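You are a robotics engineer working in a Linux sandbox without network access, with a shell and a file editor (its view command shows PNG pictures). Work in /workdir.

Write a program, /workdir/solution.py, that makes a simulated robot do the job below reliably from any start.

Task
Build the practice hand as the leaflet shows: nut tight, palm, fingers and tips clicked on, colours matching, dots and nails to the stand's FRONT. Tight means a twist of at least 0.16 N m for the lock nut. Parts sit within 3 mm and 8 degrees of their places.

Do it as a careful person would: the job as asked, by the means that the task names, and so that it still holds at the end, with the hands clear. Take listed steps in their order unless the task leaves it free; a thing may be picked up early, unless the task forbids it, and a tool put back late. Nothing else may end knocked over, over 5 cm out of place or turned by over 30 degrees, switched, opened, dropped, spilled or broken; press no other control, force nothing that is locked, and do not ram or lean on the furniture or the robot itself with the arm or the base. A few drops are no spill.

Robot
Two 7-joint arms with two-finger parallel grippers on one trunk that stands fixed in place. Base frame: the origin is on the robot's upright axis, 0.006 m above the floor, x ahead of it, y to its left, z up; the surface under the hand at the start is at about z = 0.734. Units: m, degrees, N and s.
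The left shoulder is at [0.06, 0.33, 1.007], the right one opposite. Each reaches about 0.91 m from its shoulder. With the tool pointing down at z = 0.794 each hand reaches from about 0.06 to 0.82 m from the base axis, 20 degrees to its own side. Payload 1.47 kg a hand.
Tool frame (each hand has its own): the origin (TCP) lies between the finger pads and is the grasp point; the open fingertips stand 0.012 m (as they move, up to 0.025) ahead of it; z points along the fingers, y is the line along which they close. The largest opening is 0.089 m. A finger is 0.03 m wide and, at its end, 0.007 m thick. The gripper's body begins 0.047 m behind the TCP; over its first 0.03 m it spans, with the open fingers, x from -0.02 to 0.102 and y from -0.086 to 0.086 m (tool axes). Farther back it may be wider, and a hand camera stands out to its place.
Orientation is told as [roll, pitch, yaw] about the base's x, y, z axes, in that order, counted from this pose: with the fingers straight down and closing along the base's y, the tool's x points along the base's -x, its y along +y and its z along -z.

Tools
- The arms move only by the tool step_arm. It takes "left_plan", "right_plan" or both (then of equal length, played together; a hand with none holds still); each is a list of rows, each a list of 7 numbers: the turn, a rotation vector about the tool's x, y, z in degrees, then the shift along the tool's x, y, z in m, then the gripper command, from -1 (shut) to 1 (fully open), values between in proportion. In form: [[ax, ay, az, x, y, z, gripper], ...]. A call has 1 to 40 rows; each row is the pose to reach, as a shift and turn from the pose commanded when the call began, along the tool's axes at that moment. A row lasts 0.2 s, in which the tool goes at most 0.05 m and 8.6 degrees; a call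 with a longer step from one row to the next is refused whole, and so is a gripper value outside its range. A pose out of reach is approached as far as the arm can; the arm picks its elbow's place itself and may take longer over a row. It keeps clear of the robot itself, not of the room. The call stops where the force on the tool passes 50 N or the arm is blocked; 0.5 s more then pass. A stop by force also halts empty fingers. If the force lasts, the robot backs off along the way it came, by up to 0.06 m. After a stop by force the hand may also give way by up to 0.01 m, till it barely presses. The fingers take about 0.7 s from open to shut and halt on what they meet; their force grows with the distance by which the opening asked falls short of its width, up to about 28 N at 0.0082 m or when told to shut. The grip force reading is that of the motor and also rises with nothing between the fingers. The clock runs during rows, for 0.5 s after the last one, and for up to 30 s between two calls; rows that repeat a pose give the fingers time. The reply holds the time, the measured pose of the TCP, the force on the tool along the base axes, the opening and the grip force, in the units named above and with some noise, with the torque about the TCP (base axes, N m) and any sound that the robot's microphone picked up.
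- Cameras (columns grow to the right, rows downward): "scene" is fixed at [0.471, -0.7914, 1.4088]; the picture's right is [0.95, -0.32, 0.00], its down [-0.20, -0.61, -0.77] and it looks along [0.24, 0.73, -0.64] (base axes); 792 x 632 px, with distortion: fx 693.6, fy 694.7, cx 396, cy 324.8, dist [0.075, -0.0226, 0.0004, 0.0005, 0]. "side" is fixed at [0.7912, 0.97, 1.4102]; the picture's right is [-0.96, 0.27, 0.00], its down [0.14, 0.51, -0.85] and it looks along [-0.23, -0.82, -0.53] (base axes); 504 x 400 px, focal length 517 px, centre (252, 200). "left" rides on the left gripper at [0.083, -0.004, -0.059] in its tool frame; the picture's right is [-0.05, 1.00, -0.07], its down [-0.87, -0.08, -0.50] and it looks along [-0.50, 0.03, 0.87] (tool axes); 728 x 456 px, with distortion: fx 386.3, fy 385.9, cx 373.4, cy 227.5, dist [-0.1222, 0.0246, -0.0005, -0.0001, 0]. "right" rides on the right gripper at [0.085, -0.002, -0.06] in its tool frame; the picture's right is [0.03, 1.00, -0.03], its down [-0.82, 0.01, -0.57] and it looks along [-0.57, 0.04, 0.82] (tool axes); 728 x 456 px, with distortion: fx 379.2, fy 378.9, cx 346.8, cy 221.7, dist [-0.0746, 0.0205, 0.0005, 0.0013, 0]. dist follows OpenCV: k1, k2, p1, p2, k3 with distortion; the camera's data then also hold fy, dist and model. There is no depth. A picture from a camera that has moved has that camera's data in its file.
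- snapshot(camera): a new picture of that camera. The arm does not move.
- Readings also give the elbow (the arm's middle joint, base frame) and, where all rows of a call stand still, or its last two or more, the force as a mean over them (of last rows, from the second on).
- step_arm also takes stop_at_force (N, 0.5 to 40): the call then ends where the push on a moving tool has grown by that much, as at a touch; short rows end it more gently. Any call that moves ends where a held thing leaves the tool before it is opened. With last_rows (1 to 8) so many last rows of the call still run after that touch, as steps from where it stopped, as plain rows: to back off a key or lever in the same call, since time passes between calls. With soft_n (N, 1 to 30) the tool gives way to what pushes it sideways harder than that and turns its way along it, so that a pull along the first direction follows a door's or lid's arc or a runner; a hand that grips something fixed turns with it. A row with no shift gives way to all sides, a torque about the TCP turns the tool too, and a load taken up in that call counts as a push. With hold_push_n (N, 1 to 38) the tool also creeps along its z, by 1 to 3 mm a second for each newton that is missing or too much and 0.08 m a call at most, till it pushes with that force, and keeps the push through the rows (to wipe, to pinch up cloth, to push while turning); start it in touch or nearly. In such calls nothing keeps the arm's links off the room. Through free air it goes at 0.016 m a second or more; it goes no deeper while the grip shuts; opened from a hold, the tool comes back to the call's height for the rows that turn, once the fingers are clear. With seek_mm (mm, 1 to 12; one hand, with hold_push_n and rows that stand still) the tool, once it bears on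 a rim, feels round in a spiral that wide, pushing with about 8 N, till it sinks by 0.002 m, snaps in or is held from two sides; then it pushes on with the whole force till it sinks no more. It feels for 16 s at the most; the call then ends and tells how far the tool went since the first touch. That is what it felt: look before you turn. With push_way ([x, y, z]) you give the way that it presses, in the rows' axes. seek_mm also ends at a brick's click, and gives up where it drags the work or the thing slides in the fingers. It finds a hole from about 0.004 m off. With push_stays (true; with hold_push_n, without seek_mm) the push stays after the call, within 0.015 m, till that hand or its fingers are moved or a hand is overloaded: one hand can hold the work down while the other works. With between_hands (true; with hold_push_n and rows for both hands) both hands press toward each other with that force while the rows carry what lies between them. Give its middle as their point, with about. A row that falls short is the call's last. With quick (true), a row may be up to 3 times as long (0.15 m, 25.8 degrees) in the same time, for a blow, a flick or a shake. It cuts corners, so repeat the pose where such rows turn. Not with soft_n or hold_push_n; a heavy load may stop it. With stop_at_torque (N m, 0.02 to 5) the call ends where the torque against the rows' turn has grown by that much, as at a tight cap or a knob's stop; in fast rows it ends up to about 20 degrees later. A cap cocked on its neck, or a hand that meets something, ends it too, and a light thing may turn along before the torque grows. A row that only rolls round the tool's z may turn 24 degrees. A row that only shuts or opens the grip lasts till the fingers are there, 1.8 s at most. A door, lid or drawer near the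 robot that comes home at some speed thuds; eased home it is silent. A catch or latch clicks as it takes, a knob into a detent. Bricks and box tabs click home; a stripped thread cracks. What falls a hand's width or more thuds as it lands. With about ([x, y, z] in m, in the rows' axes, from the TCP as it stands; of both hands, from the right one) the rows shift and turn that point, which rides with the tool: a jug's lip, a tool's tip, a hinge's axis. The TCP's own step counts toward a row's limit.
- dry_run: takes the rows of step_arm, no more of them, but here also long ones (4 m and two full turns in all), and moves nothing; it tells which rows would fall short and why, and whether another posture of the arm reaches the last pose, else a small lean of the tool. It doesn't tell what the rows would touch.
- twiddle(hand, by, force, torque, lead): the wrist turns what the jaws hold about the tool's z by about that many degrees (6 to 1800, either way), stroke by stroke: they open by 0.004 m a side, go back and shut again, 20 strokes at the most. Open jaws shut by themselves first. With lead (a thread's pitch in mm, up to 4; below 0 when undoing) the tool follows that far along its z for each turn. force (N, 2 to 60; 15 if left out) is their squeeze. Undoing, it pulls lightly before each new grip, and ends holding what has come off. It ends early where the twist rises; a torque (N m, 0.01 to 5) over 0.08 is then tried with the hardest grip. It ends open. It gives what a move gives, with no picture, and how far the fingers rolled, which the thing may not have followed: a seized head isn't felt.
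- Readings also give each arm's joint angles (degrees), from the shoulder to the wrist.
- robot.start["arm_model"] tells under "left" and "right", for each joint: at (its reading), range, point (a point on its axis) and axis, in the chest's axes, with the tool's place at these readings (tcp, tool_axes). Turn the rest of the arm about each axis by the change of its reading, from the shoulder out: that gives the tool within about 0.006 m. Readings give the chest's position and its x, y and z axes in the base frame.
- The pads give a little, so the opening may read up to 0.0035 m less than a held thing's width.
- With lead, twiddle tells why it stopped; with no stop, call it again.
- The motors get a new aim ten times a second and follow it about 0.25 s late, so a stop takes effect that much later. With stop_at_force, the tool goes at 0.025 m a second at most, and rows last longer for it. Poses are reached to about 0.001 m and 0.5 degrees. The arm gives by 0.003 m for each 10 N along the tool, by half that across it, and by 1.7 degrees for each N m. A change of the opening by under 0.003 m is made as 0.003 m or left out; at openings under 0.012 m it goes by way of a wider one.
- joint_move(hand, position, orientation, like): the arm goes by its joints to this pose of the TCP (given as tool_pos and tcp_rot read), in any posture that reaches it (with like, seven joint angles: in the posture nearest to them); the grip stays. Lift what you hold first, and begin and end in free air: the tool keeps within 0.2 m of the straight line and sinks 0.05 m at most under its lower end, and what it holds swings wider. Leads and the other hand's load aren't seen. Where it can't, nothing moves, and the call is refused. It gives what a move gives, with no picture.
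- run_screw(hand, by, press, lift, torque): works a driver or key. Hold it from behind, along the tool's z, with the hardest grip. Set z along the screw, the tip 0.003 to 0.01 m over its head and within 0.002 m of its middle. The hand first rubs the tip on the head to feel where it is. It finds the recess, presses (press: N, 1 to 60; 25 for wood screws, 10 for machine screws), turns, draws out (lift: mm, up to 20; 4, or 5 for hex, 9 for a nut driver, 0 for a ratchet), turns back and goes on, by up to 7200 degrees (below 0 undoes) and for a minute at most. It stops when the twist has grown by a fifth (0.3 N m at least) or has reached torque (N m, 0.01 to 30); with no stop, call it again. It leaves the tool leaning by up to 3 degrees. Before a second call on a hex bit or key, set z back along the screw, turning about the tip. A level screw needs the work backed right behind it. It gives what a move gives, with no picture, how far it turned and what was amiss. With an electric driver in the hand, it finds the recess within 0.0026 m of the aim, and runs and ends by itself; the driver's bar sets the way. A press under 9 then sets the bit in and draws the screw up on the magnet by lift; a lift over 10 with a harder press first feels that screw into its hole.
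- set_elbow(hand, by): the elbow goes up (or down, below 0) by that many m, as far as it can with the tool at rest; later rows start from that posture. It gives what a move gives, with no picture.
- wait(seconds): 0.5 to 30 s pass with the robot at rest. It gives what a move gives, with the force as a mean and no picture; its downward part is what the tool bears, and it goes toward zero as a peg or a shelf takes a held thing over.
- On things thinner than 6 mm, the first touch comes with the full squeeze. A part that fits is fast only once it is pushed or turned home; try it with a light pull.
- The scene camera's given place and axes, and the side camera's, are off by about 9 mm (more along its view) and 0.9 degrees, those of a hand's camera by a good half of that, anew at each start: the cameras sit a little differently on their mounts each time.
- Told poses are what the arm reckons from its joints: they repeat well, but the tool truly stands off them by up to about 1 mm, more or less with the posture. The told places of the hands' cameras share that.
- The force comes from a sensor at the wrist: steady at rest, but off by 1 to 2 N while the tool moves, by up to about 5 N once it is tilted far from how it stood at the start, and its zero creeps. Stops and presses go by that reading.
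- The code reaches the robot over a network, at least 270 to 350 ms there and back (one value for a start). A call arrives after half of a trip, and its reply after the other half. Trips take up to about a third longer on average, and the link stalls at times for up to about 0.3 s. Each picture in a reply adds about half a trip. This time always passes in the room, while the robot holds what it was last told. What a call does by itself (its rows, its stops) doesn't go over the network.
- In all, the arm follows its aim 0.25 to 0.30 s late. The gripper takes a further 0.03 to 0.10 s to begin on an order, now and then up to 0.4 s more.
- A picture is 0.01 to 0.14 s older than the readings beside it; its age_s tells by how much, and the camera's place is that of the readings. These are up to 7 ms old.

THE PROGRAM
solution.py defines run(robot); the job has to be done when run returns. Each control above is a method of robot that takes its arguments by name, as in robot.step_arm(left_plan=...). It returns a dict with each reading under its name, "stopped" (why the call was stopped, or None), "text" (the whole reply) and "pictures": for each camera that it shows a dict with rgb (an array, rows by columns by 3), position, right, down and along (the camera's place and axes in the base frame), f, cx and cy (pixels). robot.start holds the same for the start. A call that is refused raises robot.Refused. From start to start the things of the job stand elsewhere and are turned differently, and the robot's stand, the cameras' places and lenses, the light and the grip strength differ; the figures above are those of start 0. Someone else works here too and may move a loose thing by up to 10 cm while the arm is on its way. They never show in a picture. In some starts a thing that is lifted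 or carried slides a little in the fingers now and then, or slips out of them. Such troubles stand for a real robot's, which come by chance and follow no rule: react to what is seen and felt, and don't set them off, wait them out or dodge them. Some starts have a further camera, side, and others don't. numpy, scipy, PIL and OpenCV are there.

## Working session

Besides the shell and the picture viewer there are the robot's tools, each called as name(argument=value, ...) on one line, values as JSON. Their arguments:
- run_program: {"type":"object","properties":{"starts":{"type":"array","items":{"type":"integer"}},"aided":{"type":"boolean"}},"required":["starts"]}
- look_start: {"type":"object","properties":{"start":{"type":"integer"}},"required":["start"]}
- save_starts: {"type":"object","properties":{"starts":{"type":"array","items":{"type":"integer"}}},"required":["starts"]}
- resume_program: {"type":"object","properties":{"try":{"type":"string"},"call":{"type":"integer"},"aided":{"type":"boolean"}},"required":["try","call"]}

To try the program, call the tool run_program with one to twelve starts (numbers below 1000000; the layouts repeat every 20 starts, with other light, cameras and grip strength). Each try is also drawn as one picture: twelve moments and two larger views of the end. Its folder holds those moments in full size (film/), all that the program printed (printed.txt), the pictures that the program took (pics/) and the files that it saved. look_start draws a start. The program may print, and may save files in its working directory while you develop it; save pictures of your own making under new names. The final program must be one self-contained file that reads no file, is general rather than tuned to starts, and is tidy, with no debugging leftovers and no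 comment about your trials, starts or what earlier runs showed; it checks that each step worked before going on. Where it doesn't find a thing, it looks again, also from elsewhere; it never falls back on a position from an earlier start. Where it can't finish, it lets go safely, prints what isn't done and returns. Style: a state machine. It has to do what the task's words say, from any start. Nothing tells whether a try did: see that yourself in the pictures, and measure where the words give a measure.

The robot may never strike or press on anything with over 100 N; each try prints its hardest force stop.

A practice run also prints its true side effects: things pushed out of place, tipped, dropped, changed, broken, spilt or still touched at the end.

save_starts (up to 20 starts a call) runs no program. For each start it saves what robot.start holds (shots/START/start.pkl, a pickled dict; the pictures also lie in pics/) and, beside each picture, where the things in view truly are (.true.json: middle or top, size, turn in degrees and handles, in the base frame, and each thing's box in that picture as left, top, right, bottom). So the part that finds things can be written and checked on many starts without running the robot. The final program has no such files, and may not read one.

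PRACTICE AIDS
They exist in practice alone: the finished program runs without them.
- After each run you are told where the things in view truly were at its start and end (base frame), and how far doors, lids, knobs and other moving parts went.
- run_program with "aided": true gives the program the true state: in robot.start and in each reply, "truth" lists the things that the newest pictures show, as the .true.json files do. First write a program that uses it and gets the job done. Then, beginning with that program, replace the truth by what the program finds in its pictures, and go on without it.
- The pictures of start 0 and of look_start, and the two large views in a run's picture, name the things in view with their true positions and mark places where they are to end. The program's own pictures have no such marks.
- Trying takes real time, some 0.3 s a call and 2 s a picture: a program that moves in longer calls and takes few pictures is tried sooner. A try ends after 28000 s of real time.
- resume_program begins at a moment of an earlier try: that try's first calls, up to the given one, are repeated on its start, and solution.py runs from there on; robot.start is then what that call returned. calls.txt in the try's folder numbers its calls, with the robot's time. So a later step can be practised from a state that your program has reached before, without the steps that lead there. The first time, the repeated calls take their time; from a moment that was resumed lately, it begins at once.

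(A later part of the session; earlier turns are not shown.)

```bash
cd /workdir && ls && wc -l src/*.py && cat dev/build.sh && cat dev/full.py && cat dev/logger.py && cat dev/resume.py
```

```text
__pycache__
dev
pics
runs
shots
solution.py
src
src_bak1
start0
v
   127 src/a_geometry.py
   156 src/b_solids.py
   146 src/c_parts.py
   228 src/d_arm.py
   104 src/e_view.py
    94 src/f_fit.py
   109 src/g_calibrate.py
    63 src/h_bench.py
   206 src/i_mover.py
    94 src/j_find.py
   224 src/k_parts_find.py
   112 src/l_grasp.py
   202 src/m_planner.py
   240 src/n_eyes.py
   301 src/o_hands.py
   147 src/p_job.py
  2553 total
#!/bin/bash
# usage: build.sh [extra dev files appended after src]
cd /workdir; cat src/*.py "$@" > solution.py; python -m py_compile solution.py && wc -l solution.py


watchdog(7000)

# ---- dev logging
import pickle as _pk, time as _tm, traceback as _tb
import threading as _th, os as _os
def _bark():
    print('WATCHDOG', file=_L, flush=True); import faulthandler; faulthandler.dump_traceback(_L); _os._exit(3)
def watchdog(s):
    t = _th.Timer(s, _bark); t.daemon = True; t.start()
_L = open('log.txt', 'w'); _S = dict(n=0, views=0, truth={}); _C = open('calls.pkl', 'wb')
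np.set_printoptions(precision=1, suppress=True, linewidth=200)
def LOG(*a): print(*a, file=_L, flush=True)
_NAMES = {'collar': 'wrist collar', 'sleeve': 'wrist sleeve', 'nut': 'lock nut', 'palm': 'practice palm'}
for _d in DIGITS:
    _NAMES[_d.name + ' finger'] = 'practice thumb' if _d.name == 'thumb' else f'practice {_d.name} finger'; _NAMES[_d.name + ' tip'] = f'{_d.colour} nail fingertip'
def _call(self, control, _f=Rig.call, **a):
    _S['n'] += 1
    try: r = _f(self, control, **a)
    except Trouble as e: LOG(_S['n'], 'REFUSED', e, 'like' in a and (self.joints(a['hand']).round().tolist(), np.round(a['like']).tolist())); raise
    for t in r.get('truth') or []: _S['truth'][t['name']] = t
    if control != 'snapshot': _pk.dump((_S['n'], control, a, {k: x for k, x in r.items() if k not in ('pictures', 'truth')}), _C); _C.flush()
    if control == 'snapshot': _S['pic'] = r['pictures'][a['camera']]; return r
    if control == 'wait' and a['seconds'] == 0.5: return r
    h = a.get('hand') or ('left' if 'left_plan' in a else 'right')
    opts = {k: (np.round(v, 2).tolist() if isinstance(v, (list, float)) else v) for k, v in a.items() if k not in ('hand', 'position', 'orientation', 'like', 'left_plan', 'right_plan', 'push_way', 'about')}
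    extra = {k: v for k, v in r.items() if not k.startswith(('left', 'right', 'chest', 'stopped ', 'stops so')) and k not in ('text', 'pictures', 'truth', 'time_s') and v}
    if 'stopped' in extra: extra['stopped'] = extra['stopped'].split('; the commanded')[0].replace('the force on the tool changed by as much as was asked', 'touch').replace('stopped in ', '').replace(f' ({h} hand)', '')
    if control == 'joint_move' and abs(self.joints(h) - a['like']).max() > 8: extra['differs'] = (self.joints(h) - a['like']).round()
    LOG(f"  {_S['n']} t{r['time_s']:.0f} {control[:5]} {h[0]}", self.tool(h)[:3, 3], 'F', self.force(h), f"Tz{r[h + '_torque'][2]:.2f} w{self.opening(h):.1f}", opts or '', extra or '')
    return r
Rig.call = _call
def _snap(self, hand, _f=Cameras.snap):
    v = _f(self, hand); v.id = _S['n']; m = _S['mover']
    rec = dict(pic=dict(_S['pic'], rgb=cv2.imencode('.png', v.rgb)[1]), hand=hand, joints=v.joints, pose=v.pose, tool=v.tool, grey=v.grey.copy(), truth=dict(_S['truth']),
               tools={h: self.rig.tool(h) for h in HANDS}, openings={h: self.rig.opening(h) for h in HANDS}, board=m.bench.board,
               stand=m.bench.stand, greys={h: g.copy() for h, g in self.greys.items()}, parts=[(p.pose, int(p.stage)) for p in m.bench.parts], holds={h: x and (x.part.name, x.pose, x.width) for h, x in m.holds.items()},
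               mounts=dict(self.mounts), zeros={h: self.rig.arms[h].zeros for h in HANDS}, reading={k: x for k, x in self.rig.reading.items() if k not in ('pictures', 'text', 'truth')})
    _pk.dump(rec, open(f"v{v.id:04d}.pkl", 'wb')); LOG(f'  {v.id} snap {hand}')
    return v
Cameras.snap = _snap
def _minit(self, *a, _f=Mover.__init__):
    _f(self, *a); _S['mover'] = self; _pk.dump(self.rig.robot.start, open('start.pkl', 'wb'))
Mover.__init__ = _minit
def TRUE(part, T):
    t = _S['truth'].get(_NAMES[part.name])
    if T is None: return 'None'
    s = f"{apply(T, part.shape.middle)} tilt {angle_between(T[:3, 2], Z):.1f} yaw {heading(T[:3, 0]):.1f}"
    return s + (f" | err {apply(T, part.shape.middle) - np.array(t['centre']) * 1e3} true tilt {t['tilt']} yaw {t['yaw']}" if t else '')
def _trace(cls, name, after=None):
    f = getattr(cls, name)
    def g(self, *a, **k):
        t = _tm.process_time()
        if not after: LOG(name, *[x.name if isinstance(x, Part) else x for x in a if isinstance(x, (str, Part))])
        r = f(self, *a, **k)
        if after: LOG(f'{name} ({_tm.process_time() - t:.0f}s)', after(self, r, *a))
        return r
    setattr(cls, name, g)
def _mv(m):
    G = m.grasp.pose
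    return f"{m.hand} merit {m.grasp.merit:.2f} th{angle_between(G[:3,2],-Z)*np.sign(G[2,0]+1e-9):.0f} ph{wrap(heading(G[:3,1])-90):.0f} w{m.grasp.width:.1f} cost {m.cost:.1f} to {m.goal.pose[:3, 3]}"
_trace(Planner, 'plan', lambda s, r: 'NONE !!' if r is None else f"{s.part.name}: {_mv(r.move)} seats={r.seats} " + (_mv(r.takeover) if r.takeover else ''))
_trace(Eyes, 'inspect', lambda s, r, p: f"{p.name} {TRUE(p, p.pose)}")
_trace(Eyes, 'confirm', lambda s, r, p, h: f"{p.name} q{_S['q']:.2f} {TRUE(p, p.pose)}")
_trace(Eyes, 'sight_held', lambda s, r, h, *a: f"q{r:.2f} {TRUE(s.mover.holds[h].part, s.rig.tool(h) @ s.mover.holds[h].pose)} inhand {s.mover.holds[h].pose[:3, 3]}")
def _aim(s, r, hs):
    h = hs[0]; _S['aim'] = r @ s.mover.holds[h].pose
    return f"{len(hs)} {r[:3, 3]} move {(_S['aim'] - s.mover.held_pose(h))[:3, 3]} turn {turn_of(r @ inv(s.rig.tool(h)))}"
_trace(Eyes, 'aim', _aim)
def _standerr(s):
    t = _S['truth'].get('practice hand stand'); T = s.bench.stand
    return f"{T[:2, 3]} {heading(T[:3, 0]):.1f} true {np.array(t['centre'][:2]) * 1e3} {t['yaw']}" if t else ''
def support(*a, _f=support):
    r = _f(*a); _S['sup'] = _S.get('sup', [])[-2:] + [round(float(r), 2)]; return r
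_trace(Eyes, 'track', lambda s, r, *a: f"s{_S['sup']} {_standerr(s)}")
_trace(Hands, 'slide_on', lambda s, r, h, g, k: f"{s.mover.holds[h].part.name} k{k} {r} off {(s.mover.held_pose(h) - _S['aim'])[:3, 3]}")
_trace(Hands, 'bear', lambda s, r, h, f, p: f"{f} load {s.load(h)} turned {turn_of(pose(s.rig.tool(h)[:3, :3] @ s.axes.T))}" + (f" off {(s.mover.held_pose(h) - _S['aim'])[:3, 3]}" if s.mover.holds[h] else '') + ' CLICK' * s.rig.clicks)
_trace(Hands, 'snug', lambda s, r, *a: f"{r:.2f}")
def _release(self, h, _f=Hands.release):
    p = self.mover.holds[h].part
    LOG('release', p.name, *([f"clicks {self.rig.clicks} off", (self.mover.held_pose(h) - _S['aim'])[:3, 3]] if p.stage > 1 and 'aim' in _S else [])); return _f(self, h)
Hands.release = _release
def _state(name):
    f = getattr(Job, name)
    def g(self):
        try: return f(self)
        except Trouble as e: LOG(f"!! {name} [{self.part.name}] n{_S['n']}:", e); raise
        except Exception: LOG('!! CRASH', _tb.format_exc()); raise
    setattr(Job, name, g)
for _s in list(State)[:-1]: _state(_s.name.lower())
_trace(Eyes, 'survey', lambda s, r, *a: f"board {s.bench.board[:3, 3]} {heading(s.bench.board[:3, 0]):.1f} missing {[p.name for p in s.bench.parts if p.pose is None]}")
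_trace(Eyes, 'search', lambda s, r, p: f"{p.name} {TRUE(p, p.pose)}")
_trace(Eyes, 'on_seat', lambda s, r, p, v: f"{p.name} q{r[0]:.2f} {(inv(s.bench.seat(p)) @ r[1])[:3, 3]} {turn_of(inv(s.bench.seat(p)) @ r[1])} SEAT {TRUE(p, s.bench.seat(p))}")
for _n in ('press', 'withdraw', 'tighten', 'pick', 'set_down', 'hand_over', 'put_on'): _trace(Hands, _n)
def _match(self, *a, _f=Eyes.match):
    _S['q'] = _f(self, *a); return _S['q']
Eyes.match = _match


# ---- dev resume
class _Proxy:
    def __init__(s, robot, start): s._r, s.start = robot, start
    def __getattr__(s, k): return getattr(s._r, k)
def resumed(robot, run, k):
    d = '/workdir/runs/%03d_start%s' % (int(run.split('_')[0]), run.split('_')[1])
    r = _pk.load(open(f'{d}/v{k:04d}.pkl', 'rb'))
    job = Job(_Proxy(robot, _pk.load(open(d + '/start.pkl', 'rb')))); rig = job.mover.rig
    rig.reading = robot.start; job.bench.board = r['board']; job.bench.stand = r.get('stand', r['board']); job.eyes.cameras.mounts = r['mounts']; K = {p.name: p for p in job.bench.parts}
    for h in HANDS:
        rig.arms[h].zeros = r['zeros'][h]; x = r['holds'][h]; job.mover.holds[h] = x and Hold(K[x[0]], *x[1:])
        rig.asked[h] = 0 if x else rig.opening(h); rig.commanded[h] = rig.told(h)
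        job.eyes.cameras.greys[h][:] = r['greys'][h] if 'greys' in r else r['grey']
    for p, (T, f) in zip(job.bench.parts, r['parts']): p.pose, p.stage = T, Stage(min(f, 3))
    job.bench.surveyed = True; _S['truth'] = r['truth']; _S['n'] = k
    return job, K
```

```bash
cd /workdir && cat src/o_hands.py
```

```text
# ---------------------------------------------------------------- handling

TOUCH = 5.0
PUSHES = (6, 11, 16, 21, 26, 31, 36, 40, 42, 42)
# The pushes under which a tip is rocked in each grip, and down to which height over its seat.
ROCKINGS = (((11, 14, 14, 14, 14), 2.5), ((14, 16, 18, 21, 24), -2), ((18, 22, 26), -3), ((20, 25, 30), -4))
NAIL_LEAN = 3  # a jaw that bears on the nail tilts a tip backward by about this much
TIGHT = 0.27  # N m; well over the 0.16 that is asked for


class Hands:
    """Picks parts up, sets them down and puts them on."""

    def __init__(self, eyes):
        self.eyes, self.mover, self.rig, self.bench = eyes, eyes.mover, eyes.rig, eyes.bench
        self.unloaded, self.axes = np.zeros(3), TOOL_DOWN

    def feel_to(self, hand, *goals, pace=5.0, force=TOUCH):
        """Moves on till the last goal or a touch. Returns how far short of the goal the tool is."""
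        self.rig.glide(hand, *goals, pace=pace, stop_at_force=force)
        self.mover.check_hold(hand)
        return apart(self.rig.tool(hand), goals[-1])[0]

    def to_height(self, hand, height, **options):
        tool = self.rig.tool(hand)
        return self.feel_to(hand, shift((height - tool[2, 3]) * Z) @ tool, **options)

    def tare(self, hand):
        self.unloaded, self.axes, self.rig.clicks = self.rig.force(hand), self.rig.tool(hand)[:3, :3], 0

    def load(self, hand):
        return self.rig.force(hand) - self.unloaded

    def bear(self, hand, push, part):
        """Bears down on a part's seat with a force, a little toward the rod so that the stand doesn't rock."""
        inward = (self.bench.stand - self.bench.seat(part))[:3, 3] * [1, 1, 0] / 450
        self.rig.lean(hand, self.load(hand) + push * (inward - Z), self.axes)
        self.mover.check_hold(hand)

    def relax(self, hand):
        self.rig.glide(hand, self.rig.tool(hand), pace=8)
        self.mover.check_hold(hand)

    def close_on(self, hand, part, T, grasp):
        """Goes in from before a part, which has the pose T, and grips it. The opening tells how far the jaws turned it."""
        goal = T @ grasp.pose
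        before = goal @ shift((8 - grasp.back) * Z)
        if self.feel_to(hand, before, goal @ shift(-4 * Z)) < 3 and self.feel_to(hand, goal, pace=1.5) < 3:
            self.tare(hand)
            self.rig.jaws(hand, 0)
        width = self.rig.opening(hand)
        ways = (turn(yaw * T[2, :3]) @ grasp.pose[:3, 1] for yaw in sorted(range(-80, 81, 5), key=abs))
        firm = grasp.body[grasp.body[:, 2] <= TIP_LENGTH] if part.is_tip else grasp.body
        across = next((way for way in ways if 0.92 * np.ptp(firm @ way) - 3.5 < width), None)
        if across is None or width > 1.05 * grasp.width + 1.2:
            self.rig.jaws(hand, grasp.width + PICK_SPARE)
            self.feel_to(hand, before)
            raise Trouble(f"the jaws missed the {part.name}")
        tool = self.rig.tool(hand)
        held = inv(tool) @ T @ about(rot(0, -NAIL_LEAN * part.is_tip * across[1] ** 2), part.shape.middle)
        held = about(turn_onto(T[:3, :3] @ across @ tool[:3, :3], Y), apply(held, firm.mean(0))) @ held
        held[1, 3] -= midway(apply(held, firm))[1]
        self.mover.holds[hand], part.pose, part.stage = Hold(part, held, width), None, Stage.LOOSE

    def take(self, part, move):
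        self.mover.park(OTHER[move.hand])
        self.rig.jaws(move.hand, move.grasp.width + PICK_SPARE)
        self.mover.travel(move.hand, move.posture)
        self.eyes.confirm(part, move.hand)
        self.close_on(move.hand, part, part.pose, move.grasp)

    def pick(self, part, move):
        self.take(part, move)
        self.to_height(move.hand, self.rig.tool(move.hand)[2, 3] + LIFT, force=20)
        self.eyes.sight_held(move.hand)

    def release(self, hand):
        """Lets go of a part and backs off. Returns the part's pose."""
        hold, tool = self.mover.holds[hand], self.rig.tool(hand)
        corners = apply(hold.pose, hold.part.shape.corners)
        self.rig.jaws(hand, hold.width + RELEASE_SPARE + 1)
        self.mover.holds[hand] = None
        self.feel_to(hand, tool @ shift((corners[:, 2].min() - fingertip(hold.width) - 18) * Z), force=10)
        return tool @ hold.pose

    def carry_over(self, hand, site):
        """Brings a part above a site."""
        goal = site.pose @ inv(self.mover.holds[hand].pose)
        posture = self.mover.posture(hand, shift(site.rise * Z) @ goal, goal)[0]
        if posture is None:
            raise Trouble("the part has turned in the jaws")
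        self.mover.travel(hand, posture)
        self.eyes.sight_held(hand)

    def set_down(self, hand, site):
        part = self.mover.holds[hand].part
        self.carry_over(hand, site)
        goal = self.mover.tool_for(hand, site.pose, True)
        if self.feel_to(hand, shift(25 * Z) @ goal, shift(4 * Z) @ goal) < 3:
            self.feel_to(hand, shift(-2.5 * Z) @ goal, pace=0.6, force=2.5)
        part.pose = self.release(hand)
        self.to_height(hand, goal[2, 3] + 2 * LIFT, force=10)

    def withdraw(self, hand):
        """Lifts a hand clear of the work, and lays down what it holds."""
        hold, tool = self.mover.holds[hand], self.rig.tool(hand)
        near_stand = norm((tool - self.bench.stand)[:2, 3]) < 130
        height = self.bench.summit() + 90 if near_stand and hold else self.bench.board[2, 3] + 130
        if tool[2, 3] < height - 5:
            self.to_height(hand, height, force=10)
        if hold:
            self.mover.park(OTHER[hand])
            self.set_down(hand, resting_site(self.mover, hand))

    def let_go(self, hand):
        """Lowers what a hand still holds till it touches, and leaves it there."""
        if self.mover.holds[hand]:
            self.to_height(hand, self.bench.board[2, 3], pace=2)
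            self.release(hand)
            self.withdraw(hand)

    def hand_over(self, plan):
        giver, taker, grasp = plan.move.hand, plan.takeover.hand, plan.takeover.grasp
        hold = self.mover.holds[giver]
        self.mover.travel(giver, plan.meeting)
        self.rig.jaws(taker, grasp.width + 2 * PICK_SPARE)
        self.mover.travel(taker, plan.takeover.posture)
        self.mover.check_hold(giver)
        self.eyes.sight_held(giver, [self.eyes.snap(hand) for hand in HANDS])
        self.close_on(taker, hold.part, self.mover.held_pose(giver), grasp)
        self.release(giver)
        self.mover.park(giver)
        self.mover.check_hold(taker)

    def put_on(self, hand, site):
        """Puts the part in a hand on its peg or rod. Returns the hands whose cameras see it there."""
        part = self.mover.holds[hand].part
        self.carry_over(hand, site)
        goal = self.mover.tool_for(hand, self.bench.seat(part), not part.shape.keyed)
        self.feel_to(hand, shift(site.rise * Z) @ goal, shift((part.travel + 7) * Z) @ goal)
        onlookers = [hand, OTHER[hand]][:1 + self.eyes.watch(OTHER[hand], part)]
        for tries in (0, 1, 7, 16):
            self.mover.check_hold(hand)
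            goal = self.eyes.aim(onlookers if tries < 16 else [hand])
            if apart(goal, self.rig.tool(hand))[1] > 35 or self.feel_to(hand, shift((part.travel + 3) * Z) @ goal, pace=2) > 3:
                raise Trouble(f"the {part.name} can't be lined up in this grip")
            if any(self.slide_on(hand, goal, k) for k in range(tries)):
                self.push_home(hand, goal)
                return onlookers
        raise Trouble(f"the {part.name} doesn't go on")

    def slide_on(self, hand, goal, k):
        """Lowers a part at the k-th point of a spiral round the aim. Where it meets the rim it is lifted again."""
        hold = self.mover.holds[hand]
        part, seat = hold.part, (goal @ hold.pose)[:3, 3]
        if k:
            aside = rot(2, 137.5 * k) @ [0.7 * np.sqrt(k), 0, part.travel + 2.5]
            twist = (0, 1, -1)[k % 3] * (4 + k / 2) * part.shape.keyed
            self.feel_to(hand, shift(aside) @ about(rot(2, twist), seat) @ goal, pace=1.5)
        self.tare(hand)
        for push in PUSHES[:6 if part.shape.keyed else 3]:
            if self.load(hand)[2] < 3:
                self.to_height(hand, goal[2, 3] - 2, pace=0.6 if part.shape.keyed else 1.2, force=4)
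            self.bear(hand, push, part)
            height = self.rig.tool(hand)[2, 3] - goal[2, 3]
            if height > part.travel - 0.8 or norm(self.mover.held_pose(hand)[:2, 3] - seat[:2]) > 5.5:
                break
            if height < part.proud:
                return True
        self.relax(hand)
        self.to_height(hand, goal[2, 3] + part.travel + 2.5, pace=1.5, force=15)
        return False

    def push(self, hand, part, lowest):
        """Pushes on a part harder and harder, till it clicks or the hand slides past it. Tells whether it clicked."""
        for push in PUSHES if part.shape.keyed else ():
            if not self.rig.clicks and self.rig.tool(hand)[2, 3] > lowest and push > self.load(hand)[2] + 2:
                self.bear(hand, push, part)
        if self.load(hand)[2] > 8:
            self.relax(hand)
        return self.rig.clicks > 0

    def rock(self, hand):
        """Rocks the part in a hand round in a narrow cone, which frees it where it binds on its peg."""
        tool, foot = self.rig.tool(hand), apply(self.mover.held_pose(hand), 5 * Z)
        leans = [np.clip(1.5 * min(k, 12 - k), 0, 3) * rot(2, 45 * k) @ X for k in range(1, 15)]
        self.rig.play(hand, [inv(tool) @ about(turn(lean), foot) @ tool for lean in leans])

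    def work_down(self, hand, tip, goal):
        """Works a tip down its tight peg. Where the jaws slide past it, they take it anew. Tells whether it clicked."""
        for grip, (pushes, height) in enumerate(ROCKINGS):
            if grip:
                self.rig.jaws(hand, self.mover.holds[hand].width + RELEASE_SPARE)
                self.feel_to(hand, shift(2.5 * Z) @ goal, pace=2)
                self.rig.jaws(hand, 0)
            for push in pushes:
                if not self.rig.clicks and self.rig.tool(hand)[2, 3] > goal[2, 3] + height:
                    self.bear(hand, push, tip)
                if not self.rig.clicks and self.rig.tool(hand)[2, 3] > goal[2, 3] + height:
                    self.rock(hand)
            if self.push(hand, tip, goal[2, 3] - 2):
                return True
        return False

    def push_home(self, hand, goal):
        """Pushes the part in a hand down on its seat, and lets go of it."""
        part = self.mover.holds[hand].part
        clicked = self.work_down(hand, part, goal) if part.is_tip else self.push(hand, part, goal[2, 3] - 4)
        part.fast = clicked or part.shape in (COLLAR, SLEEVE)
        part.pose, part.stage = self.mover.held_pose(hand) if part.shape is NUT else self.bench.seat(part), Stage.MOUNTED
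        self.release(hand)

    def pressings(self, part):
        """Ways to lay the jaws' sides on a part's top: from the front, or from the side and behind the nail for a tip.

        Each is a cost, the hand, its posture above the part, and the tool's pose on it.
        """
        corners = part.shape.solids[0].corners if part.is_tip else part.shape.corners
        crown = apply(part.pose, corners[corners[:, 2] > corners[:, 2].max() - 0.5].mean(0) + 4.5 * part.is_tip * Y)
        inward = 180 * (apply(inv(self.bench.stand), crown)[0] > 0)
        for hand, askew in itertools.product(HANDS, (-15, 0, 15)):
            R = self.bench.stand[:3, :3] @ frame(downward(inward + askew if part.is_tip else 90, 3), Z)
            touch = pose(R, crown + R @ [16, 0, -17 if part.is_tip else -12])
            posture, cost = self.mover.posture(hand, shift(35 * Z) @ touch, touch)
            yield cost + abs(askew) / 30, hand, posture, touch

    def press(self, part):
        """Presses a part home from above, where the jaws can't slip as a grip can."""
        _, hand, posture, touch = min(self.pressings(part), key=itemgetter(0))
        if posture is None:
            raise Trouble(f"the top of the {part.name} is out of reach")
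        self.mover.park(OTHER[hand])
        self.rig.jaws(hand, 17 if part.shape is PALM else 0)
        self.mover.travel(hand, posture)
        if self.feel_to(hand, shift(5 * Z) @ touch) > 3:
            raise Trouble(f"something is over the {part.name}")
        self.tare(hand)
        self.feel_to(hand, shift(-4 * Z) @ touch, pace=0.6, force=4)
        part.fast |= self.push(hand, part, touch[2, 3] - part.proud)
        self.rig.glide(hand, shift(35 * Z) @ touch)

    def strokes(self, seat):
        """Ways to turn the nut at any height: the cost, the hand, its first posture, the tool's first pose and the turn."""
        for hand, tilt, span in itertools.product(HANDS, (-25, -15, -5, 5, 15, 25), (90, 150)):
            arm, R = self.rig.arms[hand], rot(1, tilt) @ TOOL_DOWN
            low_corner = R @ [-16 * np.sign(R[2, 0]), 0, fingertip(NUT_WIDTH)]
            tool = seat @ pose(R, 3 * Z - low_corner * [0.3, 0, 1])
            middle = min(range(0, 360, 5), key=lambda yaw: arm.stretch(about(rot(2, yaw), seat[:3, 3]) @ tool))
            arc = [about(rot(2, middle + yaw), seat[:3, 3]) @ tool for yaw in np.linspace(span / 2, -span / 2 - 15, 11)]
            posture, cost = self.mover.posture(hand, arc[0] @ shift(-45 * Z), *arc)
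            yield cost - span / 20 + max(max(map(arm.stretch, arc)) - 600, 0) / 15, hand, posture, arc[0], span

    def grip_nut(self, hand):
        self.rig.jaws(hand, 0)
        if abs(self.rig.opening(hand) - NUT_WIDTH) > 4:
            self.rig.jaws(hand, NUT_WIDTH + PICK_SPARE)
            raise Trouble("the jaws missed the nut")

    def stroke(self, hand, arc, axis):
        """Turns the nut along an arc. Tells whether it resists."""
        self.grip_nut(hand)
        stopped = self.rig.glide(hand, *arc, stop_at_torque=0.3)["stopped"]
        twist = self.rig.torque(hand, axis)[2]
        self.rig.jaws(hand, NUT_WIDTH + 8)
        return bool(stopped) or twist - self.rig.torque(hand, axis)[2] > 0.13

    def snug(self, hand, axis):
        """Turns the nut on in small steps, bearing down so that the stand stays put. Returns the twist that it then bears."""
        free, twist = self.rig.torque(hand, axis)[2], 0
        self.grip_nut(hand)
        self.rig.lean(hand, -8 * Z, self.rig.tool(hand)[:3, :3])
        for _ in range(12):
            tool = self.rig.tool(hand)
            self.rig.play(hand, [inv(tool) @ about(rot(2, -0.4 - 2 * (TIGHT - twist)), axis) @ tool] * 3)
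            twist = self.rig.torque(hand, axis)[2] - free
            if twist >= TIGHT:
                break
        self.rig.jaws(hand, NUT_WIDTH + 8)
        return twist

    def tighten(self, nut):
        """Screws the nut down stroke by stroke, till it is tight."""
        seat = self.bench.seat(nut)
        _, hand, posture, start, span = min(self.strokes(seat), key=itemgetter(0))
        if posture is None:
            raise Trouble("the nut is out of reach")
        self.mover.park(OTHER[hand])
        self.rig.jaws(hand, NUT_WIDTH + PICK_SPARE)
        self.mover.travel(hand, posture)
        if self.feel_to(hand, start) > 3:
            raise Trouble("the jaws don't get round the nut")
        arc = [about(rot(2, -a), seat[:3, 3]) @ shift(-PITCH * a / 360 * Z) @ start for a in np.arange(0, span + 1, 7.5)]
        nut.pose, nut.fast = seat, False
        for _ in range(3200 // span):
            nut.fast = self.stroke(hand, arc, seat[:3, 3]) and self.snug(hand, seat[:3, 3]) >= TIGHT
            if nut.fast:
                break
            self.rig.glide(hand, *arc[np.argmin([apart(T, self.rig.tool(hand))[1] for T in arc])::-1])
        self.feel_to(hand, self.rig.tool(hand) @ shift(-45 * Z), force=10)
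```

```bash
cd /workdir && cat src/p_job.py
```

```text
# ---------------------------------------------------------------- the job

MOST_SETBACKS = 15
PLACE_TOLERANCE, TURN_TOLERANCE = 3, 8


class State(Enum):
    CHOOSE = auto()
    SURVEY = auto()
    LOCATE = auto()
    PLAN = auto()
    MAKE_ROOM = auto()
    PICK = auto()
    SET_DOWN = auto()
    HAND_OVER = auto()
    PUT_ON = auto()
    FASTEN = auto()
    CHECK = auto()
    RECOVER = auto()
    FINISH = auto()
    DONE = auto()


class Job:
    """The state machine. Each state is a method of its name that returns the next state, or raises Trouble."""

    def __init__(self, robot):
        self.bench = Bench(make_kit())
        self.mover = Mover(Rig(robot), self.bench)
        self.eyes = Eyes(self.mover)
        self.hands = Hands(self.eyes)
        self.part, self.course, self.move, self.onlookers = None, None, None, ()
        self.done = set()

    def run(self):
        state = State.CHOOSE
        while state is not State.DONE:
            try:
                state = getattr(self, state.name.lower())()
            except (Trouble, ValueError, cv2.error) as trouble:
                print(f"{state.name.lower()}: {trouble}")
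                self.part.setbacks += 1
                state = State.RECOVER if self.part.setbacks < MOST_SETBACKS + 3 else State.FINISH

    def choose(self):
        self.part = next((part for part in self.bench.parts if part.stage < Stage.CHECKED), None)
        if self.part is None or self.part.setbacks >= MOST_SETBACKS:
            return State.FINISH
        return State.LOCATE if self.bench.surveyed else State.SURVEY

    def survey(self):
        self.eyes.survey(DICE.uniform(-50, 50, 3) * [1, 1, 0] * min(self.part.setbacks, 1))
        self.bench.surveyed = True
        return State.CHOOSE

    def locate(self):
        part, self.onlookers = self.part, ()
        if part.pose is None and part.last_seen is not None:
            self.eyes.search(part)
        if part.pose is None:
            part.setbacks += 1
            return State.SURVEY
        if part.stage is Stage.LOOSE:
            self.eyes.inspect(part)
            return State.PLAN
        self.eyes.review(part)
        return State.FASTEN if part.stage is Stage.MOUNTED else State.CHECK

    def plan(self):
        self.course = Planner(self.mover, self.part).plan()
        return State.PICK if self.course else State.MAKE_ROOM

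    def make_room(self):
        """Where there is no way to grip a part, a loose one beside it is laid elsewhere."""
        blocked = self.part
        cloud = apply(blocked.pose, blocked.shape.sketch)
        gaps = {part: part.shape.distance(apply(inv(part.pose), cloud), 60) for part in self.bench.parts
                if part is not blocked and part.pose is not None and part.stage is Stage.LOOSE}
        if min(gaps.values(), default=60) >= 60:
            raise Trouble(f"no way to grip the {blocked.name}")
        blocked.setbacks += 1
        self.part = min(gaps, key=lambda part: gaps[part] + 20 * part.setbacks)
        self.eyes.inspect(self.part)
        self.course = Planner(self.mover, self.part).by_moving_closer()
        if self.course is None:
            raise Trouble(f"no way to make room for the {blocked.name}")
        return State.PICK

    def pick(self):
        self.move = self.course.move
        self.hands.pick(self.part, self.move)
        return State.PUT_ON if self.course.seats else State.HAND_OVER if self.course.takeover else State.SET_DOWN

    def set_down(self):
        self.hands.set_down(self.move.hand, self.move.goal)
        self.part.moves += 1
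        self.part.setbacks += self.part.moves > 2
        return State.CHOOSE

    def hand_over(self):
        self.hands.hand_over(self.course)
        self.move = self.course.takeover
        return State.PUT_ON

    def put_on(self):
        self.onlookers = self.hands.put_on(self.move.hand, self.move.goal)
        return State.FASTEN if self.part.shape is NUT else State.CHECK

    def fasten(self):
        self.onlookers = ()
        if self.part.shape is NUT:
            self.hands.tighten(self.part)
        elif self.part.shape.keyed:
            self.hands.press(self.part)
        self.part.fastenings += 1
        return State.CHECK

    def check(self):
        """A part that is not fast, or is seen off its seat, is fastened again. If that doesn't help, it is named at the end."""
        part = self.part
        distance, angle = self.eyes.review(part, self.onlookers)
        if part.fast and distance < PLACE_TOLERANCE and angle < TURN_TOLERANCE:
            self.done.add(part)
        elif part.fastenings < 2:
            return State.FASTEN
        part.pose, part.stage = self.bench.seat(part), Stage.CHECKED
        return State.CHOOSE

    def recover(self):
        if self.bench.board is not None:
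            for hand in sorted(HANDS, key=lambda hand: self.mover.holds[hand] is not None):
                self.hands.withdraw(hand)
        return State.CHOOSE

    def finish(self):
        for step, hand in itertools.product((self.hands.let_go, self.mover.park), HANDS):
            try:
                step(hand)
            except Trouble as trouble:
                print(f"finish: {trouble}")
        left = [part.name for part in self.bench.parts if part not in self.done]
        print("Not done: " + ", ".join(left) if left else "The practice hand is built.")
        return State.DONE


def run(robot):
    Job(robot).run()
```

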